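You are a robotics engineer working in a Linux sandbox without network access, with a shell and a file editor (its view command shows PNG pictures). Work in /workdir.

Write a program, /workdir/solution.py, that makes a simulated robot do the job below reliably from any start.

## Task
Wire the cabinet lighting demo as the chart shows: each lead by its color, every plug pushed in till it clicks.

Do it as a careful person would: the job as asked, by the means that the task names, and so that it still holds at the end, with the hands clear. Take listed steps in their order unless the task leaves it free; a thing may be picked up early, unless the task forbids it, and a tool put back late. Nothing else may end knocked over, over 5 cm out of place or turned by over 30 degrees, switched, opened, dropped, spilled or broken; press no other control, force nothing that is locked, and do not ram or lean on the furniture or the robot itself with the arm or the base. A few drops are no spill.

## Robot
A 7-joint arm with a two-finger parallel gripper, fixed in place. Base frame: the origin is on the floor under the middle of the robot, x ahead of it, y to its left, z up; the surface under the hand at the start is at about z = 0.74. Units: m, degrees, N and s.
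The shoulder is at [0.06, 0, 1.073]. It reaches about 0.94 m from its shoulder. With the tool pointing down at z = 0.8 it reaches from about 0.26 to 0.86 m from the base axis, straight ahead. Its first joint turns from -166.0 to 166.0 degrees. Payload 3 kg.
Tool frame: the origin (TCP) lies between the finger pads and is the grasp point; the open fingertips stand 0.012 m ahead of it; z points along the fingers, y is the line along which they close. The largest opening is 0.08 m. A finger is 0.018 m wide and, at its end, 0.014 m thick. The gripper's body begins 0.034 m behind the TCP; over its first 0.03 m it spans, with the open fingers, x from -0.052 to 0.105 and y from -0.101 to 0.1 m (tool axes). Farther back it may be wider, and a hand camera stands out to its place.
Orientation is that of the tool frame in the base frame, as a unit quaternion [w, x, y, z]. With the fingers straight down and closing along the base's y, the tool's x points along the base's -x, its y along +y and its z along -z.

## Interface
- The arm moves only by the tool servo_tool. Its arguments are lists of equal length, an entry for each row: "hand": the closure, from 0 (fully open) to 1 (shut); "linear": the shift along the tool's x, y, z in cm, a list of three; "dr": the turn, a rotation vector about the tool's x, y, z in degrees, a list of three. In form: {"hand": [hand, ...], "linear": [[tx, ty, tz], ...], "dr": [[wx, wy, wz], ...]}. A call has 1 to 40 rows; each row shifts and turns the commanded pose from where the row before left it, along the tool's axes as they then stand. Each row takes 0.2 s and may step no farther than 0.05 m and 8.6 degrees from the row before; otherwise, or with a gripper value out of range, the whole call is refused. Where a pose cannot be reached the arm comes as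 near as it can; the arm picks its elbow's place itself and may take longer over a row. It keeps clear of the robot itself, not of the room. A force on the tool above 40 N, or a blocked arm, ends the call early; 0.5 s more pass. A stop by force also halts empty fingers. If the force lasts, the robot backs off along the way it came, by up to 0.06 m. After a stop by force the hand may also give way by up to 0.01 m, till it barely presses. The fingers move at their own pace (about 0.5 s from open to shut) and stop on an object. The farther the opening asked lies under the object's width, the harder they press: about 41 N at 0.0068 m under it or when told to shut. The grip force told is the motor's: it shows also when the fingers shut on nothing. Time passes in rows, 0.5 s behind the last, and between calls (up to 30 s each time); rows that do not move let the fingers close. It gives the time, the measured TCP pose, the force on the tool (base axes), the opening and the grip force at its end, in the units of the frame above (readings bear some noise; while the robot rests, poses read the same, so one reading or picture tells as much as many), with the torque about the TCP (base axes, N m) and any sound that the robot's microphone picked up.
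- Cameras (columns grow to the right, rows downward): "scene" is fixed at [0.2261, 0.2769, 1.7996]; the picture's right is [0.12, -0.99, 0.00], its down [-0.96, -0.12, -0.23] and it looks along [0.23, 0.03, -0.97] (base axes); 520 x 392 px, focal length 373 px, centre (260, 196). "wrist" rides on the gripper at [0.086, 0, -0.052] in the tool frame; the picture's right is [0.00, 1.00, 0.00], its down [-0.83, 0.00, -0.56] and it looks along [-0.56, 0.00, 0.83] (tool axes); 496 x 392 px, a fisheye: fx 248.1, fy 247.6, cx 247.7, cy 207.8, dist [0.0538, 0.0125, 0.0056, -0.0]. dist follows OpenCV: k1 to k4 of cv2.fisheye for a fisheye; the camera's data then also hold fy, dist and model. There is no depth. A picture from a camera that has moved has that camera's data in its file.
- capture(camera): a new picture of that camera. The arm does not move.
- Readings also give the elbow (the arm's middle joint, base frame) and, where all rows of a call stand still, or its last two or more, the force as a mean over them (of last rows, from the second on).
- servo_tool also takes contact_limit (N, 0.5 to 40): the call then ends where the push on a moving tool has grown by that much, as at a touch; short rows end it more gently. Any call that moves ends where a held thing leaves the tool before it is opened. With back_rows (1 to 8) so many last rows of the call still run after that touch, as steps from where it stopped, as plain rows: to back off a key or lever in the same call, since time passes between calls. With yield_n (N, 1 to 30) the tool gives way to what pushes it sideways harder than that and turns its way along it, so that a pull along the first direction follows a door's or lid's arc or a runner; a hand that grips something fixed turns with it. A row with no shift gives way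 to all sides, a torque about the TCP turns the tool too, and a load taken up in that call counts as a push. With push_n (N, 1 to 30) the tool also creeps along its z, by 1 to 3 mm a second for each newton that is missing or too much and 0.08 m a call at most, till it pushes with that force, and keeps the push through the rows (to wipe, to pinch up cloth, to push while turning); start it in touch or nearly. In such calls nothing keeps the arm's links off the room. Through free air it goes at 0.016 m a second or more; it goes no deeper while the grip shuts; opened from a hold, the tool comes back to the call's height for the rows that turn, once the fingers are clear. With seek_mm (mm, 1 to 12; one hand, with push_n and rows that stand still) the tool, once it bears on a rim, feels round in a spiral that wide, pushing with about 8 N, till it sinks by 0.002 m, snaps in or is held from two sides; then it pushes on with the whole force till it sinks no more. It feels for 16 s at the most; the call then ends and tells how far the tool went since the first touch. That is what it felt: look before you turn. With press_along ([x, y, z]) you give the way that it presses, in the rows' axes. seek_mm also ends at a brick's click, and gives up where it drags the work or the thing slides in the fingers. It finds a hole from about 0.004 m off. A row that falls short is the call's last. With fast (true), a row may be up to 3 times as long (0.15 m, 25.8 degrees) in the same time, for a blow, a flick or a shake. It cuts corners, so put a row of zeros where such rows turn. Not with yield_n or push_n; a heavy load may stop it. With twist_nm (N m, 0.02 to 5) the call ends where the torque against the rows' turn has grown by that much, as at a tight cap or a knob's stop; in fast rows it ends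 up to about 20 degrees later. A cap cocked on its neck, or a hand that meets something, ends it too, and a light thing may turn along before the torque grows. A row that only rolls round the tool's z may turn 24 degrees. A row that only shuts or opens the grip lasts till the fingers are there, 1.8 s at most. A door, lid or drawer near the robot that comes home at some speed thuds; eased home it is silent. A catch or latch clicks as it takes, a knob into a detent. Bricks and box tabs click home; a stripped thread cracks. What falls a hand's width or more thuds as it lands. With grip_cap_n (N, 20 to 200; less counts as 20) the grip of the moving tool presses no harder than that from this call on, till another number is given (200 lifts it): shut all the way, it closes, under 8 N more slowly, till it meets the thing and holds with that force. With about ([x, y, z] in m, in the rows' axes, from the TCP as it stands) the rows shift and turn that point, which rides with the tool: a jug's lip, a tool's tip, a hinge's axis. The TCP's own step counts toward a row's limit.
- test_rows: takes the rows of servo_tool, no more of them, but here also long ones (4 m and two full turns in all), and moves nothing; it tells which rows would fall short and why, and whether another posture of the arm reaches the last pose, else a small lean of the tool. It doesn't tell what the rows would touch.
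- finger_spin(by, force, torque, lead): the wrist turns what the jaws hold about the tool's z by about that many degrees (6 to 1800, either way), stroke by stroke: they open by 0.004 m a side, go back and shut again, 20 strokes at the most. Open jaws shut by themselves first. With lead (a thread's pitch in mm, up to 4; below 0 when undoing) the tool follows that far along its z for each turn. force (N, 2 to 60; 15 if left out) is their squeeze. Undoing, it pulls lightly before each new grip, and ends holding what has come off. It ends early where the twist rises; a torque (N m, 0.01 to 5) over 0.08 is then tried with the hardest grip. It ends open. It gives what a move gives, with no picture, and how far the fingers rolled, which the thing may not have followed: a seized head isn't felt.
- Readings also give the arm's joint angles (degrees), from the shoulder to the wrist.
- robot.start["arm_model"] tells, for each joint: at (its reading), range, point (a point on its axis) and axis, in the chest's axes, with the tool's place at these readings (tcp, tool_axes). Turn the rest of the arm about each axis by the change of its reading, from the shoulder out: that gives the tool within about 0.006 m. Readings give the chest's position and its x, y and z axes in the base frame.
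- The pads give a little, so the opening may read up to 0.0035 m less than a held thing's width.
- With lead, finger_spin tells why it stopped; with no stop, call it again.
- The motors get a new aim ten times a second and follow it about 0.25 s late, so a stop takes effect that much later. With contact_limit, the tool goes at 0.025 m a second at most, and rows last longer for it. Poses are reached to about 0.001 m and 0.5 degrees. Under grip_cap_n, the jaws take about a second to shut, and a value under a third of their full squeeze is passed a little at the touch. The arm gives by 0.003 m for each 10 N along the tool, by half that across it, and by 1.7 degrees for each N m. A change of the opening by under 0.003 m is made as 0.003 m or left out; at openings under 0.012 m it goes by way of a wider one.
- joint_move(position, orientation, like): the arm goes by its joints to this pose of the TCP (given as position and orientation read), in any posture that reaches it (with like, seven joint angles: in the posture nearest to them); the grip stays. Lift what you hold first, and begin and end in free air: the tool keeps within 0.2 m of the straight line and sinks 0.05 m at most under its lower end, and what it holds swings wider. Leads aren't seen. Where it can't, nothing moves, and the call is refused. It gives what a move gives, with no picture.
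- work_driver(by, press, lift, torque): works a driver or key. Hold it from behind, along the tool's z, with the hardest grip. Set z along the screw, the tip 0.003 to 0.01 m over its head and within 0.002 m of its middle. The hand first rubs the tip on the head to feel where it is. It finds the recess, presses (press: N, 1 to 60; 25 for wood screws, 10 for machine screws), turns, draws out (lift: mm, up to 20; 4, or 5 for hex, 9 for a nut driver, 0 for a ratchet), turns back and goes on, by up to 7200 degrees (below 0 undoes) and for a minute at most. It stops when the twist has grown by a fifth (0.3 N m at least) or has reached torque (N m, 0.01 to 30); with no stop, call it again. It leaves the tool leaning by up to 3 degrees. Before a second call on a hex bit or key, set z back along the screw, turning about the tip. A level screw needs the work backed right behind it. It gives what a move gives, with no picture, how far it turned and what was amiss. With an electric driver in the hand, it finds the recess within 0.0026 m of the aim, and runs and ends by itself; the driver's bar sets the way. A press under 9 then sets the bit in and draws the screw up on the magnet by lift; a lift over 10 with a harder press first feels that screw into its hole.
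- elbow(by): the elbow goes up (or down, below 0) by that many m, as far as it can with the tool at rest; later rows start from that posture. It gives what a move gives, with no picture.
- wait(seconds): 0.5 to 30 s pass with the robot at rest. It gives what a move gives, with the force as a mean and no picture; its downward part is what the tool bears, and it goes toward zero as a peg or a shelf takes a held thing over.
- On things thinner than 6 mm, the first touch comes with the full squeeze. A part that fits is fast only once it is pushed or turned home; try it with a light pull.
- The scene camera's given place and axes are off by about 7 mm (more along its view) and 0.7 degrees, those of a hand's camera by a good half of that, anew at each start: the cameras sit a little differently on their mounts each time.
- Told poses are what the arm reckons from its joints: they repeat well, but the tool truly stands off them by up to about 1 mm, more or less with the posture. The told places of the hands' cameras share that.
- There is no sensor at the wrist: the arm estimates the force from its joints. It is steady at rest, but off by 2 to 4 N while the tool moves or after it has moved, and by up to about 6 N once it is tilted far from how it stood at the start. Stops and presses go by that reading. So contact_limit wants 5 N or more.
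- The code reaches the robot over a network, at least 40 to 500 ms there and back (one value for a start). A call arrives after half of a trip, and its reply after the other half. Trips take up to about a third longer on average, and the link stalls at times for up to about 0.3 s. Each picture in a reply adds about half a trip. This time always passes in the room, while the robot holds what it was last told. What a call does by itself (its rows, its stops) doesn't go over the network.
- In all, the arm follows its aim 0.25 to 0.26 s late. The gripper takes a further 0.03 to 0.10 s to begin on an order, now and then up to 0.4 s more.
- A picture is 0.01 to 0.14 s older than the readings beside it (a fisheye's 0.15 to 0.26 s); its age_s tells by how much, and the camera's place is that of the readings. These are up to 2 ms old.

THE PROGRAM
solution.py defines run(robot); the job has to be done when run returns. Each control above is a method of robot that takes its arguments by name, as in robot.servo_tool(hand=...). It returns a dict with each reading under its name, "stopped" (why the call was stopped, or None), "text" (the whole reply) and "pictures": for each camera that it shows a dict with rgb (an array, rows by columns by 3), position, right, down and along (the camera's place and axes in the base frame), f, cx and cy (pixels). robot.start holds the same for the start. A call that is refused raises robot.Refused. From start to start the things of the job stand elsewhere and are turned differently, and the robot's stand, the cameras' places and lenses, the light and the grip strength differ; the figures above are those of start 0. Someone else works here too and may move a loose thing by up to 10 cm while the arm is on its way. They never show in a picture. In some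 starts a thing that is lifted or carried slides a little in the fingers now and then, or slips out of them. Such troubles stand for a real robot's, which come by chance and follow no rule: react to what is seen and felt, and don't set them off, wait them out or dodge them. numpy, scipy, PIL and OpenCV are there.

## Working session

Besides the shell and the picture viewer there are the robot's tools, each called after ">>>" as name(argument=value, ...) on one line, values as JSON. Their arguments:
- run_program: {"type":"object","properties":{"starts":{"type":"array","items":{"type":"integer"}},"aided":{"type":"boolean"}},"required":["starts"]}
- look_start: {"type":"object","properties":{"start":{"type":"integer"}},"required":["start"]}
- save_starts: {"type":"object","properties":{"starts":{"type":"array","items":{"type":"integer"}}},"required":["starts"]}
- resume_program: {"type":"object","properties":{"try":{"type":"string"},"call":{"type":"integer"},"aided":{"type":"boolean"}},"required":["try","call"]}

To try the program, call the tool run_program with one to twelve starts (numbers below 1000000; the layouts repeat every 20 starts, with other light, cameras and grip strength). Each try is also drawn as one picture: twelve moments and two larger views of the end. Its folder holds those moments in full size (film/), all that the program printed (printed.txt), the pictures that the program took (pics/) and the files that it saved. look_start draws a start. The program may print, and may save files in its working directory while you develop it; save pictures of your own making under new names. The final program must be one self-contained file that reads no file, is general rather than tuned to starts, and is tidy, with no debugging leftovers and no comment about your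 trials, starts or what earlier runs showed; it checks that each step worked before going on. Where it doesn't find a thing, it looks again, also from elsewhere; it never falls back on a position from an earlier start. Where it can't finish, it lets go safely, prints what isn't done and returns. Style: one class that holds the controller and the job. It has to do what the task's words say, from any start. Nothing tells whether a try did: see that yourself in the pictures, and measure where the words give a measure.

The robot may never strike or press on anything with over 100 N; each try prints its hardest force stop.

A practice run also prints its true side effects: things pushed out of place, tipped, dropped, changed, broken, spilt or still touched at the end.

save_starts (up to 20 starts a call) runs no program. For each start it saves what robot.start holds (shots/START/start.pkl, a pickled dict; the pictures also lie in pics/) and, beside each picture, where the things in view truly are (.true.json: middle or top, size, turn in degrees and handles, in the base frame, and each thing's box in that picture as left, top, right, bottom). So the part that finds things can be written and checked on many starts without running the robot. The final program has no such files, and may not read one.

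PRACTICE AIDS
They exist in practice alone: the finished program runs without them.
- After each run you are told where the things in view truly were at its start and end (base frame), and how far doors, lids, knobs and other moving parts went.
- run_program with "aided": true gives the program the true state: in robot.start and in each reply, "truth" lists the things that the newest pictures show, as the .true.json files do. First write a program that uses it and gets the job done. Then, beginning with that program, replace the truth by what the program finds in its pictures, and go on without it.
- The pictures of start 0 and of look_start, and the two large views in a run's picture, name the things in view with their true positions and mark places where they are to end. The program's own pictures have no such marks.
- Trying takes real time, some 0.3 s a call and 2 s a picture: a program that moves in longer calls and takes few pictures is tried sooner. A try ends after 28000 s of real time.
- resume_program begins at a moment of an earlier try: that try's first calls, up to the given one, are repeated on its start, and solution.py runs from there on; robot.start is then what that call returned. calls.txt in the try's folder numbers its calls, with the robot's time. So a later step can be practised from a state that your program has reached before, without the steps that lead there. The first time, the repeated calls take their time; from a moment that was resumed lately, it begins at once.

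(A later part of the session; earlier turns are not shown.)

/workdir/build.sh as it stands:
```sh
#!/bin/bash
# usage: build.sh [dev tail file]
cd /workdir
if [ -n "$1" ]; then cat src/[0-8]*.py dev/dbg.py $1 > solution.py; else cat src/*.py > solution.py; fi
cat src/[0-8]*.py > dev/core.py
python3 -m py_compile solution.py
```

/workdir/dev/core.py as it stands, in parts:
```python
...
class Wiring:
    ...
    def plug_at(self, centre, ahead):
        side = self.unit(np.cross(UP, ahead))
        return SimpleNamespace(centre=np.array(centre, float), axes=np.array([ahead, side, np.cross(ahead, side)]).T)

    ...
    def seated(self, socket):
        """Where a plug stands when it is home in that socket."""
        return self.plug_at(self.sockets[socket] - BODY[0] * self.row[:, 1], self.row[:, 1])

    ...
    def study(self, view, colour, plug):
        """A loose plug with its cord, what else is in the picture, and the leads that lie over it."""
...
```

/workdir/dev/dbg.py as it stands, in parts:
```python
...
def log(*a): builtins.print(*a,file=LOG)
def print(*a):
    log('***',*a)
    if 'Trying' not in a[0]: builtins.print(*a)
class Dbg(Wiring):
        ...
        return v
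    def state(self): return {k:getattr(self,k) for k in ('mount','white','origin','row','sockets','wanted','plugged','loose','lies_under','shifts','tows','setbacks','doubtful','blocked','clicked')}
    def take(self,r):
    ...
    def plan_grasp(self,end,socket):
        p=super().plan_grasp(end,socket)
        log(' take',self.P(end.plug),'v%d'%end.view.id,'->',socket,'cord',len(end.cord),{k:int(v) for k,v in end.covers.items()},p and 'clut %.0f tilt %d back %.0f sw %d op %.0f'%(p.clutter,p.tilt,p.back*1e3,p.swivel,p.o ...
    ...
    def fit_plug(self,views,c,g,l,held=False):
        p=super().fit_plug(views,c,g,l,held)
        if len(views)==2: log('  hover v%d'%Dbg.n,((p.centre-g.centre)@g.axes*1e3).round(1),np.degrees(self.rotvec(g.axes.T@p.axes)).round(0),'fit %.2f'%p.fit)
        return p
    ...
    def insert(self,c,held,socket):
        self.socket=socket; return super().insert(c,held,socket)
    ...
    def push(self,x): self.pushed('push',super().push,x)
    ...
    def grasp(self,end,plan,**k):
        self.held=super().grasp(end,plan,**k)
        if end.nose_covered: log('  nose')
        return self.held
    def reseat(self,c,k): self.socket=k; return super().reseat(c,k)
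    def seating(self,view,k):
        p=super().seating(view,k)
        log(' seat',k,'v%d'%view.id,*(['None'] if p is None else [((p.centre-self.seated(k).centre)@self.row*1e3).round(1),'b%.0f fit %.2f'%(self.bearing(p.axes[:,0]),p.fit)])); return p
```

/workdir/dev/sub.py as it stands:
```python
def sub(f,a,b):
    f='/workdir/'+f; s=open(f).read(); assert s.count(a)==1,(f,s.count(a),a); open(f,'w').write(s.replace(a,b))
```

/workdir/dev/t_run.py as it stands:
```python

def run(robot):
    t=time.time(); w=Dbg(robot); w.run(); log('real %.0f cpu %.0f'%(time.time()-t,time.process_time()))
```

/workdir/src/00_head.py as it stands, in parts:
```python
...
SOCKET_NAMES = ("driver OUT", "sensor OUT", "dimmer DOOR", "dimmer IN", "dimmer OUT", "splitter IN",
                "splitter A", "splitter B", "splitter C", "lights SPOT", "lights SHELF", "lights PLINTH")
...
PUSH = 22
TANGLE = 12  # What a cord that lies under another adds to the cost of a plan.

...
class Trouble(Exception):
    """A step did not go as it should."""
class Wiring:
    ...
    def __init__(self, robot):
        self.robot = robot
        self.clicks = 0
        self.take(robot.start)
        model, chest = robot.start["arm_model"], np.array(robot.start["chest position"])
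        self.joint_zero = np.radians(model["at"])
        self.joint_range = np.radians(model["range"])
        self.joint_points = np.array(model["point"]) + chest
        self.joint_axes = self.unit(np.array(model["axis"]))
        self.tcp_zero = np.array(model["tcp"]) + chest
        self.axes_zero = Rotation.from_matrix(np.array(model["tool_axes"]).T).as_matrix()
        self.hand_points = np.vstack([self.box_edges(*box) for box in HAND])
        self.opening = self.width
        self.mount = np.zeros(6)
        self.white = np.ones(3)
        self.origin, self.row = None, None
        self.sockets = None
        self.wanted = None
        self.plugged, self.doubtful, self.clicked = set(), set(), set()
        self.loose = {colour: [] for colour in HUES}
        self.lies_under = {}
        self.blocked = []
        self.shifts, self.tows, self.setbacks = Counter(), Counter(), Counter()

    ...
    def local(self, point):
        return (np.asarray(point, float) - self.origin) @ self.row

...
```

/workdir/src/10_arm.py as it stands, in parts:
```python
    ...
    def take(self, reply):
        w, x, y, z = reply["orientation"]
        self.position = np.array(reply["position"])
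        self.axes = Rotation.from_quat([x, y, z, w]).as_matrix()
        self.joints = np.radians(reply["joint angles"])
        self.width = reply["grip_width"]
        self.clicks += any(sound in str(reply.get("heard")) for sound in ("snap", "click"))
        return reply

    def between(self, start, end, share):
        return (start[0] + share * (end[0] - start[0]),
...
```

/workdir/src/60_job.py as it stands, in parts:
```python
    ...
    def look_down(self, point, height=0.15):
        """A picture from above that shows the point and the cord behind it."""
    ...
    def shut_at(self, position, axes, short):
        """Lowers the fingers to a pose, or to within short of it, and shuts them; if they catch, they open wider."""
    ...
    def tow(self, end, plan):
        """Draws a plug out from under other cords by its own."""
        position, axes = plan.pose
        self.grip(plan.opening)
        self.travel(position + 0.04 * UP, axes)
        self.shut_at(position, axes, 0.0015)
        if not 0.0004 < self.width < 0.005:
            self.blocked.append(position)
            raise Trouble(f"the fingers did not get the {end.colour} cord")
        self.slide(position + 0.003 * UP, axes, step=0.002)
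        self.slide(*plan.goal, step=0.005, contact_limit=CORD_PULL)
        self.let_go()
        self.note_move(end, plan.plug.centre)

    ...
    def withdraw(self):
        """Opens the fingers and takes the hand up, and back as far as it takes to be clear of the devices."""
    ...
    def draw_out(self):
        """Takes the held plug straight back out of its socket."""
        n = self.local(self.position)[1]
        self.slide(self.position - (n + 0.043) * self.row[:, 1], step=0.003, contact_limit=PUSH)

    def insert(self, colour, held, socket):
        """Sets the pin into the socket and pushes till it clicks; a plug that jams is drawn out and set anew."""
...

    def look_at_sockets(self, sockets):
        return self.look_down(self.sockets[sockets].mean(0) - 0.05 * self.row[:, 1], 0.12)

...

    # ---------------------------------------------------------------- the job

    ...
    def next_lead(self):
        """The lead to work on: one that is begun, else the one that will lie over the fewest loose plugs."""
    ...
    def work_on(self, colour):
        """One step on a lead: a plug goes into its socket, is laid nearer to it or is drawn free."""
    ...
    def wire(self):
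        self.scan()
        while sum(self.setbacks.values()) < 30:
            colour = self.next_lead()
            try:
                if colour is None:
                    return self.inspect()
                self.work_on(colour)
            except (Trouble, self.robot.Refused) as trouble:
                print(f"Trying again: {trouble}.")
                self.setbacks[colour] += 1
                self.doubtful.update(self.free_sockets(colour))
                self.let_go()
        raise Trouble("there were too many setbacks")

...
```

View /workdir/dev/g.png

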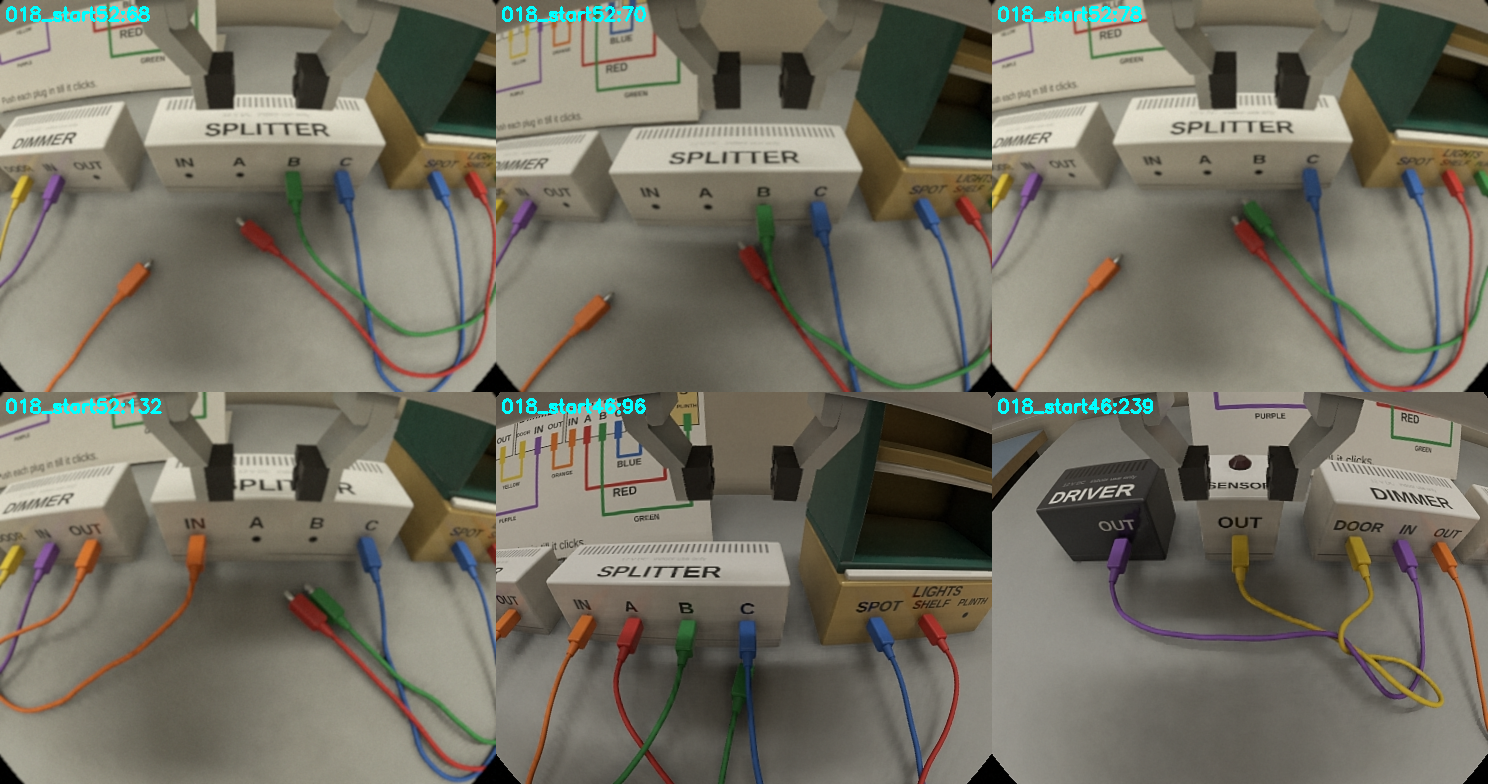

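```bash
cd /workdir; python3 - <<'E'
import re,sys
sys.path.insert(0,'dev')
from sub import sub
s=open('src/60_job.py').read()
a=s.index('    def look_at_sockets(self'); b=s.index('    # ---------------------------------------------------------------- the job')
s=s[:a]+'''    def seating(self, socket):
        """Looks at a socket: the plug that stands in it, with how far it is out, and the picture."""
        view = self.look_down(self.sockets[socket] - 0.05 * self.row[:, 1], 0.12)
        home, into = self.seated(socket).centre, self.row[:, 1]
        plugs = [self.fit_plug([view], self.wanted[socket], self.plug_at(home - out * into, into),
                               (0.004, 0.001, 0.0005, 0.05, 0.05, 0.1)) for out in (0, 0.004, 0.008)]
        plug = max(plugs, key=lambda plug: plug.fit)
        plug.out = (home - plug.centre) @ into
        return plug if plug.fit > 0.35 and plug.out < 0.011 else None, view

    def reseat(self, colour, socket):
        """Looks whether a plug sticks in the socket; if so, pushes it home, or else puts it in anew."""
        plug, view = self.seating(socket)
        self.doubtful.remove(socket)
        if plug is None:
            self.clicked.discard(socket)
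            return
        end = self.study(view, colour, plug)
        plan = self.plan_grasp(end, socket)
        if plan is None:
            raise Trouble(f"the {colour} plug can't be taken in {SOCKET_NAMES[socket]}")
        held, clicks = self.grasp(end, plan, widest=0.017), self.clicks
        self.push(plug.out)
        if self.clicks > clicks or (socket in self.clicked and plug.out < 0.004):
            self.plugged.add(socket)
            return self.withdraw()
        self.draw_out()
        self.insert(colour, held, socket)

    def inspect(self):
        """Looks at each plug that has clicked, to see that it is still home."""
        self.popped = False
        for socket in sorted(self.plugged, reverse=bool(self.local(self.position)[0] > 0.4)):
            plug, _ = self.seating(socket)
            if plug is None or plug.out > 0.0005 * (1 + self.pushes[socket]):
                self.plugged.remove(socket)
                self.doubtful.add(socket)
                self.clicked.add(socket)
                self.pushes[socket] += 1

'''+s[b:]
open('src/60_job.py','w').write(s)
sub('src/60_job.py','''                if colour is None:
                    return self.inspect()
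                self.work_on(colour)
''','''                if colour is None or self.popped:
                    self.inspect()
                    if len(self.plugged) == 12:
                        return
                else:
                    self.work_on(colour)
''')
sub('src/60_job.py','''self.row[:, 1], step=0.003, contact_limit=PUSH)
''','''self.row[:, 1], step=0.003, contact_limit=PUSH)
        self.popped = False
''')
sub('src/60_job.py','''        self.shut_at(position, axes, 0.0015)
''','''        self.shut_at(position, axes, 0.0015 if self.setbacks[end.colour] < 4 else 0.004)
''')
sub('src/10_arm.py','''        return reply

    def between''','''        self.popped |= "pop" in str(reply.get("heard"))
        return reply

    def between''')
sub('src/00_head.py','self.clicks = 0\n','self.clicks, self.popped = 0, False\n')
sub('src/00_head.py','self.shifts, self.tows, self.setbacks = Counter(), Counter(), Counter()','self.shifts, self.tows, self.pushes, self.setbacks = Counter(), Counter(), Counter(), Counter()')
sub('dev/dbg.py','''    def seating(self,view,k):
        p=super().seating(view,k)
''','''    def seating(self,k):
        p,view=super().seating(k)
''')
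sub('dev/dbg.py','''p.fit)])); return p''','''p.fit)])); return p,view''')
sub('dev/dbg.py',"'clicked')","'clicked','pushes')")
E
./build.sh dev/t_run.py; grep -n "while sum" -A16 src/60_job.py
```

```text
396:        while sum(self.setbacks.values()) < 30:
397-            colour = self.next_lead()
398-            try:
399-                if colour is None or self.popped:
400-                    self.inspect()
401-                    if len(self.plugged) == 12:
402-                        return
403-                else:
404-                    self.work_on(colour)
405-            except (Trouble, self.robot.Refused) as trouble:
406-                print(f"Trying again: {trouble}.")
407-                self.setbacks[colour] += 1
408-                self.doubtful.update(self.free_sockets(colour))
409-                self.let_go()
410-        raise Trouble("there were too many setbacks")
411-
412-    def run(self):
```

```bash
cd /workdir; python3 - <<'E'
import re,sys
sys.path.insert(0,'dev')
from sub import sub
sub('src/60_job.py','''        while sum(self.setbacks.values()) < 30:
            colour = self.next_lead()
''','''        for _ in range(MOST_STEPS):
            colour = self.next_lead()
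''')
sub('src/60_job.py','''        raise Trouble("there were too many setbacks")''','''        raise Trouble("it took too many tries")''')
sub('src/00_head.py','''TANGLE = 12''','''MOST_STEPS = 100
TANGLE = 12''')
E
./build.sh dev/t_run.py
```

```text
(no output)
```

>>> run_program(starts=[66,86,84,72,60,75,63,87,70,65,78,77])

```text
start 66: the program ran to its end; ended at 799 s after 509 calls; force stops 1, the hardest at 40 N; side effects: none; picture: runs/019_start66/film.png
truly, at the start (base frame, m): purple lead middle [0.265, 0.493, 0.744]; purple plug middle [0.351, 0.573, 0.746], turned -64.0 degrees; purple plug middle [0.381, 0.499, 0.746], turned -69.0 degrees; yellow lead middle [0.225, 0.583, 0.744]; yellow plug middle [0.227, 0.703, 0.746], turned -19.0 degrees; yellow plug middle [0.299, 0.67, 0.746], turned -23.0 degrees; orange lead middle [0.368, 0.454, 0.743]; orange plug middle [0.442, 0.544, 0.746], turned -60.0 degrees; orange plug middle [0.483, 0.475, 0.746], turned -60.0 degrees; red lead middle [0.635, 0.04, 0.742]; red plug middle [0.684, 0.146, 0.746], turned -45.0 degrees; red plug middle [0.741, 0.09, 0.746], turned -45.0 degrees; green lead middle [0.585, 0.245, 0.743]; green plug middle [0.582, 0.362, 0.746], turned -19.0 degrees; green plug middle [0.658, 0.337, 0.746], turned -18.0 degrees; blue lead middle [0.571, 0.165, 0.744]
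truly, at the end (base frame, m): purple lead middle [0.408, 0.549, 0.754]; purple plug middle [0.357, 0.696, 0.769], turned -44.0 degrees; purple plug middle [0.524, 0.531, 0.77], turned -45.0 degrees; yellow lead middle [0.388, 0.533, 0.757]; yellow plug middle [0.425, 0.63, 0.77], turned -45.0 degrees; yellow plug middle [0.49, 0.564, 0.77], turned -45.0 degrees; orange lead middle [0.512, 0.391, 0.755]; orange plug middle [0.557, 0.498, 0.77], turned -45.0 degrees; orange plug middle [0.622, 0.433, 0.77], turned -45.0 degrees; red lead middle [0.672, 0.253, 0.757]; red plug middle [0.653, 0.401, 0.77], turned -45.0 degrees; red plug middle [0.827, 0.227, 0.77], turned -48.0 degrees; green lead middle [0.713, 0.217, 0.759]; green plug middle [0.684, 0.37, 0.77], turned -45.0 degrees; green plug middle [0.867, 0.188, 0.77], turned -44.0 degrees; blue lead middle [0.681, 0.223, 0.752]
All twelve plugs clicked in as the chart shows and are still home.

start 86: the program ran to its end; ended at 879 s after 505 calls; force stops 0; side effects: none; picture: runs/019_start86/film.png
truly, at the start (base frame, m): purple lead middle [0.265, 0.493, 0.744]; purple plug middle [0.351, 0.573, 0.746], turned -64.0 degrees; purple plug middle [0.381, 0.499, 0.746], turned -69.0 degrees; yellow lead middle [0.225, 0.583, 0.744]; yellow plug middle [0.227, 0.703, 0.746], turned -19.0 degrees; yellow plug middle [0.299, 0.67, 0.746], turned -23.0 degrees; orange lead middle [0.368, 0.454, 0.743]; orange plug middle [0.442, 0.544, 0.746], turned -60.0 degrees; orange plug middle [0.483, 0.475, 0.746], turned -60.0 degrees; red lead middle [0.635, 0.04, 0.742]; red plug middle [0.684, 0.146, 0.746], turned -45.0 degrees; red plug middle [0.741, 0.09, 0.746], turned -45.0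 degrees; green lead middle [0.585, 0.245, 0.743]; green plug middle [0.582, 0.362, 0.746], turned -19.0 degrees; green plug middle [0.658, 0.337, 0.746], turned -18.0 degrees; blue lead middle [0.571, 0.165, 0.744]
truly, at the end (base frame, m): purple lead middle [0.409, 0.549, 0.755]; purple plug middle [0.358, 0.697, 0.769], turned -44.0 degrees; purple plug middle [0.524, 0.531, 0.769], turned -45.0 degrees; yellow lead middle [0.39, 0.531, 0.756]; yellow plug middle [0.425, 0.63, 0.77], turned -45.0 degrees; yellow plug middle [0.49, 0.564, 0.77], turned -45.0 degrees; orange lead middle [0.511, 0.391, 0.756]; orange plug middle [0.557, 0.498, 0.77], turned -45.0 degrees; orange plug middle [0.622, 0.433, 0.77], turned -45.0 degrees; red lead middle [0.671, 0.253, 0.757]; red plug middle [0.654, 0.401, 0.77], turned -42.0 degrees; red plug middle [0.826, 0.227, 0.77], turned -49.0 degrees; green lead middle [0.713, 0.217, 0.759]; green plug middle [0.684, 0.37, 0.77], turned -45.0 degrees; green plug middle [0.867, 0.188, 0.771], turned -44.0 degrees; blue lead middle [0.682, 0.222, 0.752]
All twelve plugs clicked in as the chart shows and are still home.

start 84: the program ran to its end; ended at 733 s after 453 calls; force stops 0; side effects: none; picture: runs/019_start84/film.png
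truly, at the start (base frame, m): purple lead middle [0.352, 0.385, 0.743]; purple plug middle [0.398, 0.49, 0.746], turned -42.0 degrees; purple plug middle [0.459, 0.438, 0.746], turned -45.0 degrees; yellow lead middle [0.243, 0.357, 0.741]; yellow plug middle [0.252, 0.474, 0.746], turned -23.0 degrees; yellow plug middle [0.33, 0.435, 0.748], turned -29.0 degrees; orange lead middle [0.429, 0.256, 0.744]; orange plug middle [0.51, 0.343, 0.746], turned -63.0 degrees; orange plug middle [0.544, 0.269, 0.746], turned -62.0 degrees; red lead middle [0.73, -0.076, 0.743]; red plug middle [0.785, 0.026, 0.746], turned -48.0 degrees; red plug middle [0.838, -0.033, 0.746], turned -48.0 degrees; green lead middle [0.517, 0.236, 0.743]; green plug middle [0.599, 0.318, 0.746], turned -65.0 degrees; green plug middle [0.633, 0.245, 0.746], turned -65.0 degrees; blue lead middle [0.566, 0.072, 0.743]
truly, at the end (base frame, m): purple lead middle [0.411, 0.442, 0.756]; purple plug middle [0.393, 0.591, 0.77], turned -45.0 degrees; purple plug middle [0.559, 0.425, 0.77], turned -45.0 degrees; yellow lead middle [0.418, 0.414, 0.754]; yellow plug middle [0.46, 0.524, 0.77], turned -45.0 degrees; yellow plug middle [0.526, 0.458, 0.77], turned -45.0 degrees; orange lead middle [0.55, 0.281, 0.755]; orange plug middle [0.592, 0.392, 0.77], turned -45.0 degrees; orange plug middle [0.657, 0.326, 0.77], turned -45.0 degrees; red lead middle [0.71, 0.145, 0.759]; red plug middle [0.688, 0.295, 0.77], turned -45.0 degrees; red plug middle [0.863, 0.121, 0.77], turned -46.0 degrees; green lead middle [0.743, 0.116, 0.757]; green plug middle [0.72, 0.264, 0.77], turned -45.0 degrees; green plug middle [0.901, 0.082, 0.77], turned -49.0 degrees; blue lead middle [0.714, 0.119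, 0.753]
All twelve plugs clicked in as the chart shows and are still home.

start 72: the program ran to its end; ended at 786 s after 463 calls; force stops 0; side effects: none; picture: runs/019_start72/film.png
truly, at the start (base frame, m): purple lead middle [0.308, 0.342, 0.743]; purple plug middle [0.389, 0.425, 0.746], turned -64.0 degrees; purple plug middle [0.425, 0.353, 0.746], turned -64.0 degrees; yellow lead middle [0.252, 0.475, 0.743]; yellow plug middle [0.325, 0.565, 0.746], turned -59.0 degrees; yellow plug middle [0.366, 0.497, 0.746], turned -59.0 degrees; orange lead middle [0.407, 0.364, 0.743]; orange plug middle [0.452, 0.472, 0.746], turned -43.0 degrees; orange plug middle [0.51, 0.418, 0.746], turned -43.0 degrees; red lead middle [0.777, -0.1, 0.743]; red plug middle [0.776, 0.017, 0.746], turned -20.0 degrees; red plug middle [0.852, -0.01, 0.746], turned -20.0 degrees; green lead middle [0.494, 0.132, 0.742]; green plug middle [0.539, 0.24, 0.746], turned -43.0 degrees; green plug middle [0.598, 0.185, 0.746], turned -43.0 degrees; blue lead middle [0.704, 0.081, 0.743]
truly, at the end (base frame, m): purple lead middle [0.411, 0.443, 0.755]; purple plug middle [0.393, 0.591, 0.77], turned -45.0 degrees; purple plug middle [0.559, 0.425, 0.77], turned -45.0 degrees; yellow lead middle [0.415, 0.416, 0.755]; yellow plug middle [0.46, 0.524, 0.77], turned -45.0 degrees; yellow plug middle [0.526, 0.458, 0.77], turned -45.0 degrees; orange lead middle [0.545, 0.286, 0.755]; orange plug middle [0.592, 0.392, 0.77], turned -45.0 degrees; orange plug middle [0.657, 0.327, 0.77], turned -45.0 degrees; red lead middle [0.712, 0.144, 0.759]; red plug middle [0.689, 0.295, 0.77], turned -45.0 degrees; red plug middle [0.863, 0.121, 0.771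], turned -45.0 degrees; green lead middle [0.748, 0.111, 0.758]; green plug middle [0.72, 0.264, 0.77], turned -45.0 degrees; green plug middle [0.902, 0.082, 0.77], turned -45.0 degrees; blue lead middle [0.716, 0.117, 0.753]
All twelve plugs clicked in as the chart shows and are still home.

start 60: the program ran to its end; ended at 725 s after 434 calls; force stops 0; side effects: none; picture: runs/019_start60/film.png
truly, at the start (base frame, m): purple lead middle [0.275, 0.32, 0.743]; purple plug middle [0.36, 0.399, 0.746], turned -67.0 degrees; purple plug middle [0.391, 0.326, 0.746], turned -67.0 degrees; yellow lead middle [0.167, 0.48, 0.743]; yellow plug middle [0.26, 0.55, 0.746], turned -74.0 degrees; yellow plug middle [0.283, 0.473, 0.746], turned -74.0 degrees; orange lead middle [0.433, 0.244, 0.743]; orange plug middle [0.489, 0.346, 0.746], turned -49.0 degrees; orange plug middle [0.541, 0.286, 0.746], turned -49.0 degrees; red lead middle [0.728, -0.13, 0.743]; red plug middle [0.748, -0.015, 0.746], turned -30.0 degrees; red plug middle [0.817, -0.055, 0.746], turned -30.0 degrees; green lead middle [0.531, 0.141, 0.743]; green plug middle [0.558, 0.255, 0.746], turned -33.0 degrees; green plug middle [0.625, 0.211, 0.746], turned -33.0 degrees; blue lead middle [0.533, 0.052, 0.744]
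truly, at the end (base frame, m): purple lead middle [0.376, 0.407, 0.755]; purple plug middle [0.358, 0.556, 0.77], turned -45.0 degrees; purple plug middle [0.524, 0.389, 0.77], turned -45.0 degrees; yellow lead middle [0.38, 0.381, 0.755]; yellow plug middle [0.425, 0.488, 0.77], turned -45.0 degrees; yellow plug middle [0.491, 0.423, 0.77], turned -45.0 degrees; orange lead middle [0.512, 0.249, 0.755]; orange plug middle [0.557, 0.356, 0.77], turned -45.0 degrees; orange plug middle [0.622, 0.291, 0.77], turned -44.0 degrees; red lead middle [0.677, 0.108, 0.759]; red plug middle [0.653, 0.26, 0.77], turned -45.0 degrees; red plug middle [0.828, 0.085, 0.77], turned -45.0 degrees; green lead middle [0.713, 0.076, 0.758]; green plug middle [0.684, 0.229, 0.77], turned -44.0 degrees; green plug middle [0.867, 0.046, 0.77], turned -45.0 degrees; blue lead middle [0.678, 0.084, 0.753]
All twelve plugs clicked in as the chart shows and are still home.

start 75: the program ran to its end; ended at 917 s after 466 calls; force stops 0; side effects: none; picture: runs/019_start75/film.png
truly, at the start (base frame, m): purple lead middle [0.364, 0.384, 0.743]; purple plug middle [0.363, 0.501, 0.746], turned -20.0 degrees; purple plug middle [0.439, 0.474, 0.746], turned -20.0 degrees; yellow lead middle [0.238, 0.478, 0.743]; yellow plug middle [0.282, 0.586, 0.746], turned -42.0 degrees; yellow plug middle [0.341, 0.532, 0.746], turned -42.0 degrees; orange lead middle [0.485, 0.334, 0.743]; orange plug middle [0.53, 0.441, 0.746], turned -43.0 degrees; orange plug middle [0.589, 0.387, 0.746], turned -43.0 degrees; red lead middle [0.731, 0.036, 0.743]; red plug middle [0.821, 0.109, 0.746], turned -71.0 degrees; red plug middle [0.847, 0.033, 0.746], turned -71.0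 degrees; green lead middle [0.467, 0.228, 0.743]; green plug middle [0.474, 0.344, 0.746], turned -23.0 degrees; green plug middle [0.548, 0.313, 0.746], turned -24.0 degrees; blue lead middle [0.555, 0.14, 0.742]
truly, at the end (base frame, m): purple lead middle [0.41, 0.514, 0.755]; purple plug middle [0.393, 0.662, 0.77], turned -45.0 degrees; purple plug middle [0.559, 0.496, 0.77], turned -45.0 degrees; yellow lead middle [0.415, 0.487, 0.755]; yellow plug middle [0.46, 0.594, 0.77], turned -45.0 degrees; yellow plug middle [0.526, 0.529, 0.77], turned -45.0 degrees; orange lead middle [0.547, 0.355, 0.755]; orange plug middle [0.592, 0.462, 0.77], turned -45.0 degrees; orange plug middle [0.657, 0.397, 0.77], turned -45.0 degrees; red lead middle [0.712, 0.215, 0.758]; red plug middle [0.689, 0.366, 0.77], turned -45.0 degrees; red plug middle [0.863, 0.191, 0.77], turned -45.0 degrees; green lead middle [0.748, 0.182, 0.758]; green plug middle [0.72, 0.335, 0.77], turned -45.0 degrees; green plug middle [0.902, 0.152, 0.77], turned -45.0 degrees; blue lead middle [0.717, 0.187, 0.753]
All twelve plugs clicked in as the chart shows and are still home.

start 63: the program ran to its end; ended at 711 s after 447 calls; force stops 0; side effects: none; picture: runs/019_start63/film.png
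truly, at the start (base frame, m): purple lead middle [0.343, 0.452, 0.743]; purple plug middle [0.386, 0.561, 0.746], turned -41.0 degrees; purple plug middle [0.446, 0.508, 0.746], turned -41.0 degrees; yellow lead middle [0.271, 0.538, 0.743]; yellow plug middle [0.281, 0.655, 0.746], turned -25.0 degrees; yellow plug middle [0.354, 0.621, 0.746], turned -25.0 degrees; orange lead middle [0.422, 0.39, 0.743]; orange plug middle [0.503, 0.473, 0.746], turned -64.0 degrees; orange plug middle [0.538, 0.401, 0.746], turned -64.0 degrees; red lead middle [0.695, 0.034, 0.743]; red plug middle [0.753, 0.135, 0.746], turned -50.0 degrees; red plug middle [0.804, 0.074, 0.746], turned -50.0 degrees; green lead middle [0.539, 0.276, 0.743]; green plug middle [0.584, 0.383, 0.746], turned -43.0 degrees; green plug middle [0.643, 0.329, 0.746], turned -43.0 degrees; blue lead middle [0.523, 0.123, 0.74]
truly, at the end (base frame, m): purple lead middle [0.411, 0.513, 0.755]; purple plug middle [0.393, 0.662, 0.77], turned -45.0 degrees; purple plug middle [0.559, 0.495, 0.77], turned -45.0 degrees; yellow lead middle [0.415, 0.487, 0.755]; yellow plug middle [0.46, 0.594, 0.77], turned -45.0 degrees; yellow plug middle [0.526, 0.529, 0.77], turned -45.0 degrees; orange lead middle [0.551, 0.351, 0.755]; orange plug middle [0.592, 0.462, 0.77], turned -44.0 degrees; orange plug middle [0.658, 0.397, 0.77], turned -44.0 degrees; red lead middle [0.713, 0.216, 0.756]; red plug middle [0.688, 0.366, 0.77], turned -45.0 degrees; red plug middle [0.863, 0.191, 0.771], turned -45.0 degrees; green lead middle [0.748, 0.182, 0.757]; green plug middle [0.72, 0.335, 0.77], turned -44.0 degrees; green plug middle [0.902, 0.152, 0.77], turned -45.0 degrees; blue lead middle [0.713, 0.19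, 0.753]
All twelve plugs clicked in as the chart shows and are still home.

start 87: the program ran to its end; ended at 748 s after 402 calls; force stops 0; side effects: none; picture: runs/019_start87/film.png
truly, at the start (base frame, m): purple lead middle [0.313, 0.391, 0.743]; purple plug middle [0.359, 0.51, 0.746], turned -31.0 degrees; purple plug middle [0.413, 0.434, 0.746], turned -42.0 degrees; yellow lead middle [0.234, 0.597, 0.743]; yellow plug middle [0.322, 0.674, 0.746], turned -69.0 degrees; yellow plug middle [0.351, 0.599, 0.746], turned -69.0 degrees; orange lead middle [0.398, 0.339, 0.743]; orange plug middle [0.463, 0.431, 0.746], turned -52.0 degrees; orange plug middle [0.512, 0.372, 0.746], turned -57.0 degrees; red lead middle [0.787, 0.026, 0.743]; red plug middle [0.774, 0.142, 0.746], turned -14.0 degrees; red plug middle [0.852, 0.122, 0.746], turned -14.0 degrees; green lead middle [0.514, 0.32, 0.743]; green plug middle [0.593, 0.411, 0.746], turned -65.0 degrees; green plug middle [0.626, 0.338, 0.746], turned -65.0 degrees; blue lead middle [0.607, 0.068, 0.742]
truly, at the end (base frame, m): purple lead middle [0.411, 0.513, 0.756]; purple plug middle [0.392, 0.659, 0.771], turned -42.0 degrees; purple plug middle [0.559, 0.496, 0.77], turned -45.0 degrees; yellow lead middle [0.415, 0.487, 0.755]; yellow plug middle [0.46, 0.595, 0.77], turned -45.0 degrees; yellow plug middle [0.526, 0.529, 0.77], turned -45.0 degrees; orange lead middle [0.55, 0.352, 0.755]; orange plug middle [0.592, 0.462, 0.77], turned -45.0 degrees; orange plug middle [0.657, 0.397, 0.77], turned -45.0 degrees; red lead middle [0.711, 0.215, 0.758]; red plug middle [0.689, 0.366, 0.77], turned -44.0 degrees; red plug middle [0.863, 0.191, 0.77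], turned -45.0 degrees; green lead middle [0.75, 0.18, 0.758]; green plug middle [0.72, 0.335, 0.77], turned -45.0 degrees; green plug middle [0.902, 0.152, 0.77], turned -44.0 degrees; blue lead middle [0.717, 0.187, 0.753]
All twelve plugs clicked in as the chart shows and are still home.

start 70: the program ran to its end; ended at 869 s after 446 calls; force stops 0; side effects: none; picture: runs/019_start70/film.png
truly, at the start (base frame, m): purple lead middle [0.336, 0.35, 0.743]; purple plug middle [0.383, 0.457, 0.746], turned -44.0 degrees; purple plug middle [0.44, 0.402, 0.746], turned -44.0 degrees; yellow lead middle [0.272, 0.508, 0.743]; yellow plug middle [0.338, 0.604, 0.746], turned -55.0 degrees; yellow plug middle [0.384, 0.538, 0.746], turned -55.0 degrees; orange lead middle [0.425, 0.26, 0.743]; orange plug middle [0.478, 0.364, 0.746], turned -47.0 degrees; orange plug middle [0.532, 0.305, 0.746], turned -47.0 degrees; red lead middle [0.667, -0.001, 0.743]; red plug middle [0.766, 0.06, 0.746], turned -78.0 degrees; red plug middle [0.783, -0.018, 0.746], turned -78.0 degrees; green lead middle [0.542, 0.121, 0.744]; green plug middle [0.562, 0.236, 0.746], turned -30.0 degrees; green plug middle [0.631, 0.196, 0.746], turned -32.0 degrees; blue lead middle [0.578, 0.144, 0.743]
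truly, at the end (base frame, m): purple lead middle [0.411, 0.443, 0.755]; purple plug middle [0.393, 0.591, 0.77], turned -45.0 degrees; purple plug middle [0.559, 0.425, 0.77], turned -45.0 degrees; yellow lead middle [0.415, 0.416, 0.756]; yellow plug middle [0.46, 0.524, 0.771], turned -45.0 degrees; yellow plug middle [0.526, 0.458, 0.77], turned -45.0 degrees; orange lead middle [0.551, 0.281, 0.755]; orange plug middle [0.592, 0.391, 0.77], turned -45.0 degrees; orange plug middle [0.657, 0.326, 0.77], turned -45.0 degrees; red lead middle [0.711, 0.145, 0.757]; red plug middle [0.689, 0.295, 0.77], turned -44.0 degrees; red plug middle [0.863, 0.121, 0.77], turned -45.0 degrees; green lead middle [0.749, 0.111, 0.759]; green plug middle [0.72, 0.264, 0.77], turned -44.0 degrees; green plug middle [0.902, 0.081, 0.77], turned -44.0 degrees; blue lead middle [0.716, 0.116, 0.752]
All twelve plugs clicked in as the chart shows and are still home.

start 65: the program ran to its end; ended at 757 s after 458 calls; force stops 0; side effects: none; picture: runs/019_start65/film.png
truly, at the start (base frame, m): purple lead middle [0.361, 0.356, 0.743]; purple plug middle [0.368, 0.472, 0.746], turned -23.0 degrees; purple plug middle [0.441, 0.44, 0.746], turned -23.0 degrees; yellow lead middle [0.256, 0.508, 0.743]; yellow plug middle [0.308, 0.613, 0.746], turned -46.0 degrees; yellow plug middle [0.363, 0.555, 0.746], turned -46.0 degrees; orange lead middle [0.472, 0.259, 0.743]; orange plug middle [0.523, 0.358, 0.746], turned -42.0 degrees; orange plug middle [0.583, 0.305, 0.746], turned -42.0 degrees; red lead middle [0.644, 0.027, 0.743]; red plug middle [0.708, 0.123, 0.746], turned -57.0 degrees; red plug middle [0.757, 0.058, 0.746], turned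 -54.0 degrees; green lead middle [0.482, 0.147, 0.742]; green plug middle [0.534, 0.25, 0.746], turned -45.0 degrees; green plug middle [0.59, 0.193, 0.746], turned -47.0 degrees; blue lead middle [0.556, 0.072, 0.743]
truly, at the end (base frame, m): purple lead middle [0.411, 0.443, 0.755]; purple plug middle [0.393, 0.591, 0.77], turned -45.0 degrees; purple plug middle [0.559, 0.425, 0.77], turned -45.0 degrees; yellow lead middle [0.415, 0.416, 0.755]; yellow plug middle [0.46, 0.524, 0.77], turned -45.0 degrees; yellow plug middle [0.526, 0.458, 0.77], turned -45.0 degrees; orange lead middle [0.54, 0.292, 0.756]; orange plug middle [0.592, 0.391, 0.77], turned -45.0 degrees; orange plug middle [0.657, 0.326, 0.77], turned -45.0 degrees; red lead middle [0.712, 0.144, 0.758]; red plug middle [0.689, 0.295, 0.77], turned -45.0 degrees; red plug middle [0.863, 0.121, 0.77], turned -45.0 degrees; green lead middle [0.748, 0.112, 0.758]; green plug middle [0.719, 0.264, 0.77], turned -46.0 degrees; green plug middle [0.902, 0.082, 0.769], turned -44.0 degrees; blue lead middle [0.713, 0.12, 0.753]
All twelve plugs clicked in as the chart shows and are still home.

start 78: the program ran to its end; ended at 863 s after 526 calls; force stops 0; side effects: none; picture: runs/019_start78/film.png
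truly, at the start (base frame, m): purple lead middle [0.365, 0.363, 0.743]; purple plug middle [0.387, 0.478, 0.746], turned -31.0 degrees; purple plug middle [0.456, 0.437, 0.746], turned -31.0 degrees; yellow lead middle [0.189, 0.481, 0.743]; yellow plug middle [0.282, 0.552, 0.746], turned -73.0 degrees; yellow plug middle [0.305, 0.475, 0.746], turned -73.0 degrees; orange lead middle [0.443, 0.287, 0.743]; orange plug middle [0.511, 0.383, 0.746], turned -55.0 degrees; orange plug middle [0.555, 0.315, 0.746], turned -52.0 degrees; red lead middle [0.702, -0.095, 0.742]; red plug middle [0.757, 0.008, 0.746], turned -48.0 degrees; red plug middle [0.811, -0.052, 0.746], turned -48.0 degrees; green lead middle [0.431, 0.184, 0.742]; green plug middle [0.487, 0.287, 0.746], turned -52.0 degrees; green plug middle [0.541, 0.224, 0.746], turned -48.0 degrees; blue lead middle [0.658, 0.052, 0.743]
truly, at the end (base frame, m): purple lead middle [0.411, 0.443, 0.755]; purple plug middle [0.393, 0.591, 0.77], turned -45.0 degrees; purple plug middle [0.559, 0.425, 0.77], turned -45.0 degrees; yellow lead middle [0.415, 0.417, 0.756]; yellow plug middle [0.46, 0.524, 0.771], turned -45.0 degrees; yellow plug middle [0.526, 0.458, 0.77], turned -45.0 degrees; orange lead middle [0.547, 0.285, 0.755]; orange plug middle [0.592, 0.392, 0.77], turned -45.0 degrees; orange plug middle [0.657, 0.326, 0.77], turned -45.0 degrees; red lead middle [0.712, 0.144, 0.757]; red plug middle [0.689, 0.295, 0.77], turned -45.0 degrees; red plug middle [0.863, 0.121, 0.77], turned -45.0 degrees; green lead middle [0.747, 0.112, 0.758]; green plug middle [0.72, 0.264, 0.77], turned -45.0 degrees; green plug middle [0.902, 0.082, 0.771], turned -46.0 degrees; blue lead middle [0.714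, 0.119, 0.752]
All twelve plugs clicked in as the chart shows and are still home.

start 77: the program ran to its end; ended at 1589 s after 984 calls; force stops 0; side effects: none; picture: runs/019_start77/film.png
truly, at the start (base frame, m): purple lead middle [0.274, 0.485, 0.744]; purple plug middle [0.357, 0.568, 0.746], turned -68.0 degrees; purple plug middle [0.387, 0.494, 0.746], turned -68.0 degrees; yellow lead middle [0.185, 0.422, 0.742]; yellow plug middle [0.231, 0.529, 0.746], turned -43.0 degrees; yellow plug middle [0.289, 0.474, 0.746], turned -43.0 degrees; orange lead middle [0.376, 0.305, 0.744]; orange plug middle [0.424, 0.412, 0.746], turned -48.0 degrees; orange plug middle [0.481, 0.354, 0.746], turned -46.0 degrees; red lead middle [0.585, 0.082, 0.744]; red plug middle [0.69, 0.134, 0.746], turned -84.0 degrees; red plug middle [0.699, 0.054, 0.746], turned -83.0 degrees; green lead middle [0.412, 0.326, 0.743]; green plug middle [0.486, 0.419, 0.746], turned -59.0 degrees; green plug middle [0.522, 0.348, 0.746], turned -54.0 degrees; blue lead middle [0.546, 0.082, 0.742]
truly, at the end (base frame, m): purple lead middle [0.342, 0.512, 0.754]; purple plug middle [0.322, 0.662, 0.77], turned -45.0 degrees; purple plug middle [0.488, 0.496, 0.77], turned -45.0 degrees; yellow lead middle [0.344, 0.487, 0.755]; yellow plug middle [0.389, 0.594, 0.77], turned -45.0 degrees; yellow plug middle [0.455, 0.529, 0.77], turned -45.0 degrees; orange lead middle [0.47, 0.364, 0.758]; orange plug middle [0.522, 0.462, 0.77], turned -45.0 degrees; orange plug middle [0.587, 0.397, 0.771], turned -45.0 degrees; red lead middle [0.652, 0.212, 0.756]; red plug middle [0.618, 0.365, 0.77], turned -42.0 degrees; red plug middle [0.791, 0.192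, 0.77], turned -49.0 degrees; green lead middle [0.678, 0.183, 0.756]; green plug middle [0.649, 0.335, 0.77], turned -44.0 degrees; green plug middle [0.831, 0.153, 0.77], turned -46.0 degrees; blue lead middle [0.639, 0.196, 0.751]
All twelve plugs clicked in as the chart shows and are still home.
```

```bash
cd /workdir; F='s/array//g; s/ +/ /g; s/the force on the tool changed by as much as was aske?//'; python3 - <<'E'
import glob,re,numpy as np
rows=[]
for d in sorted(glob.glob('/workdir/runs/019_start*')):
    T=open(d+'/log.txt').read()
    first={}
    for m in re.finditer(r'seat (\d+) v(\d+) \[(.*?)\] b(\S+) fit (\S+)',T):
        first.setdefault(int(m[1]),[]).append(float(m[3].split()[1]))
    r=[first[k][-1] for k in range(12)]; rows.append(r); print(d[-2:],r,{k:v for k,v in first.items() if min(v)<-0.4})
R=np.array(rows); print('med',np.median(R,0))
E
grep -B9 -A2 "take.*-> 0 " runs/019_start87/log.txt | tail -3 | cut -c1-100; grep -A9 "take.*-> 0 " runs/019_start87/log.txt | sed -E "$F" | cut -c1-130; grep "seat 0" runs/019_start87/log.txt; echo; grep -B6 -A5 "40 N" runs/019_start66/log.txt | sed -E "$F" | cut -c1-130; grep '\*\*\*\|HEARD' runs/019_start77/log.txt | uniq -c
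```

```text
60 [4.8, 0.1, -0.1, 0.4, 0.1, 0.4, 0.6, 0.5, 0.6, 1.0, 0.7, 1.0] {}
63 [6.2, 0.9, 1.1, 0.9, 0.9, 0.6, 0.7, 0.9, 0.5, 0.8, 0.6, 0.0] {}
65 [5.6, 0.1, 0.1, 0.4, 0.5, 0.4, 0.3, 0.7, 0.5, 0.8, 0.9, 0.2] {}
66 [6.2, -0.0, 0.5, -0.0, 0.4, 0.4, 0.9, 0.4, 0.5, 0.9, 0.9, 0.6] {}
70 [3.0, 1.0, 0.8, 1.0, 0.5, 0.4, 0.9, 0.6, -0.4, 0.6, 0.3, 0.9] {}
72 [0.6, 0.7, 0.4, 0.6, 0.5, 0.2, 0.9, 0.9, 0.8, 0.7, 1.2, 0.2] {}
75 [4.9, 0.4, 0.8, 0.6, 0.5, 1.0, 1.2, 1.2, 1.1, 1.3, 0.8, 0.2] {}
77 [5.0, -0.2, 0.2, 0.2, 0.2, 0.2, 0.4, 0.4, -0.0, 0.7, -0.1, 0.3] {8: [-0.2, -0.2, -0.5, -0.8, -0.0], 6: [-2.3, -2.1, 0.4]}
78 [0.4, 0.0, -0.1, 0.0, -0.5, 0.1, 0.6, -0.1, 0.3, 0.8, 0.7, 1.2] {0: [-0.6, -0.2, 0.4], 4: [-0.2, -0.5]}
84 [5.9, 0.3, 0.4, 0.3, 0.2, 0.5, 0.7, 0.0, 0.6, 0.6, 0.6, 0.3] {}
86 [3.3, 0.6, 0.6, 0.1, 0.7, 0.7, 0.8, 0.1, 0.6, 0.7, 0.2, 0.6] {}
87 [-0.4, 0.6, 0.2, 0.7, 0.4, 0.5, 0.9, 0.7, 0.5, 1.0, 1.0, 0.7] {}
med [4.85 0.35 0.4  0.4  0.45 0.4  0.75 0.55 0.5  0.8  0.7  0.45]
 take (0.154 -0.140 b43 f0.89 s0.98) v44 -> 0 cord 40 {} clut 0 tilt 15 back 5 sw 0 op 26
  hover v45 [-0.3  0.3  0.3] [ 1.  2. -0.] fit 0.86
  shut w11.2 h15.7
 take (0.154 -0.140 b43 f0.89 s0.98) v44 -> 0 cord 40 {} clut 0 tilt 15 back 5 sw 0 op 26
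 hover v45 [-0.3 0.3 0.3] [ 1. 2. -0.] fit 0.86
 shut w11.2 h15.7
 hold v46 d [ 1. -0.3 0.5] [-0.2 1.6 0.2] fit 0.89 w 0.0112 F [-1. 2. -0.]
 STOP t565 row 11:  w 0.0112 F [-1.1, -0.9, -1.5] [ 0.07 -0.028 0.039]
 push [-0.3 3.2 0.1] -> [-0.1 10.4 -0.1] 4.7s [ 3. -18. 3.] OK
YELLOW t578 v47 (0.011 -0.055 b-25 f0.89 s1.00) (0.082 -0.094 b-21 f0.56 s0.87)
 take (0.082 -0.094 b-21 f0.56 s0.87) v47 -> None cord 40 {} clut 7 tilt 15 back 13 sw 0 op 26
 aside 0.211
 hover v48 [ 7.5 -0.4 0.2] [ 3. 2. -2.] fit 0.68
 seat 0 v56 [ 0.9 -0.4  0.1] b4 fit 0.88

 aside 0.422
 hover v50 [-0.3 0.2 0.1] [ 2. 1. -0.] fit 0.86
 shut w11.0 h17.7
ORANGE t553 v51 (0.240 -0.062 b14 f0.88 s1.00) (0.422 -0.097 b-18 f0.89 s1.00)
 take (0.240 -0.063 b14 f0.87 s1.00) v52 -> 4 cord 40 {'purple': 10} clut 0 tilt 15 back 5 sw 0 op 26
 tow ('5.1 op16', ([ 0.263, -0.15 , 0.013]), ([ 0.026, -0.102, 0.003]), ([ 0.266, -0.162, 0.006]))
 STOP t566 row 1: the force on the tool passed its limit at 40 N (the w 0.0074 F [-2.5, 0.8, 1.8] [ 0.263 -0.149 0.013]
 shut w2.1 h13.9
ORANGE t581 v53 (0.265 -0.165 b15 f0.89 s1.00) (0.418 -0.103 b-17 f0.88 s1.00)
 take (0.266 -0.165 b15 f0.87 s1.00) v54 -> 4 cord 40 {} clut 0 tilt 15 back 5 sw 0 op 26
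 hover v55 [-0.1 0.3 0.3] [ 1. 2. -1.] fit 0.86
 shut w11.0 h15.9
      2 *** Trying again: there is no room yet to take the blue plug.
      2 *** Trying again: there is no room yet to take the orange plug.
      6 *** Trying again: the fingers met something on their way down.
      1   HEARD t1052 pop
      1 *** Trying again: the plug was stopped on its way.
      1   HEARD t1076 pop
      2 *** Trying again: there is no room yet to take the green plug.
      1 *** Trying again: the fingers met something on their way down.
      1 *** All twelve plugs clicked in as the chart shows and are still home.
```

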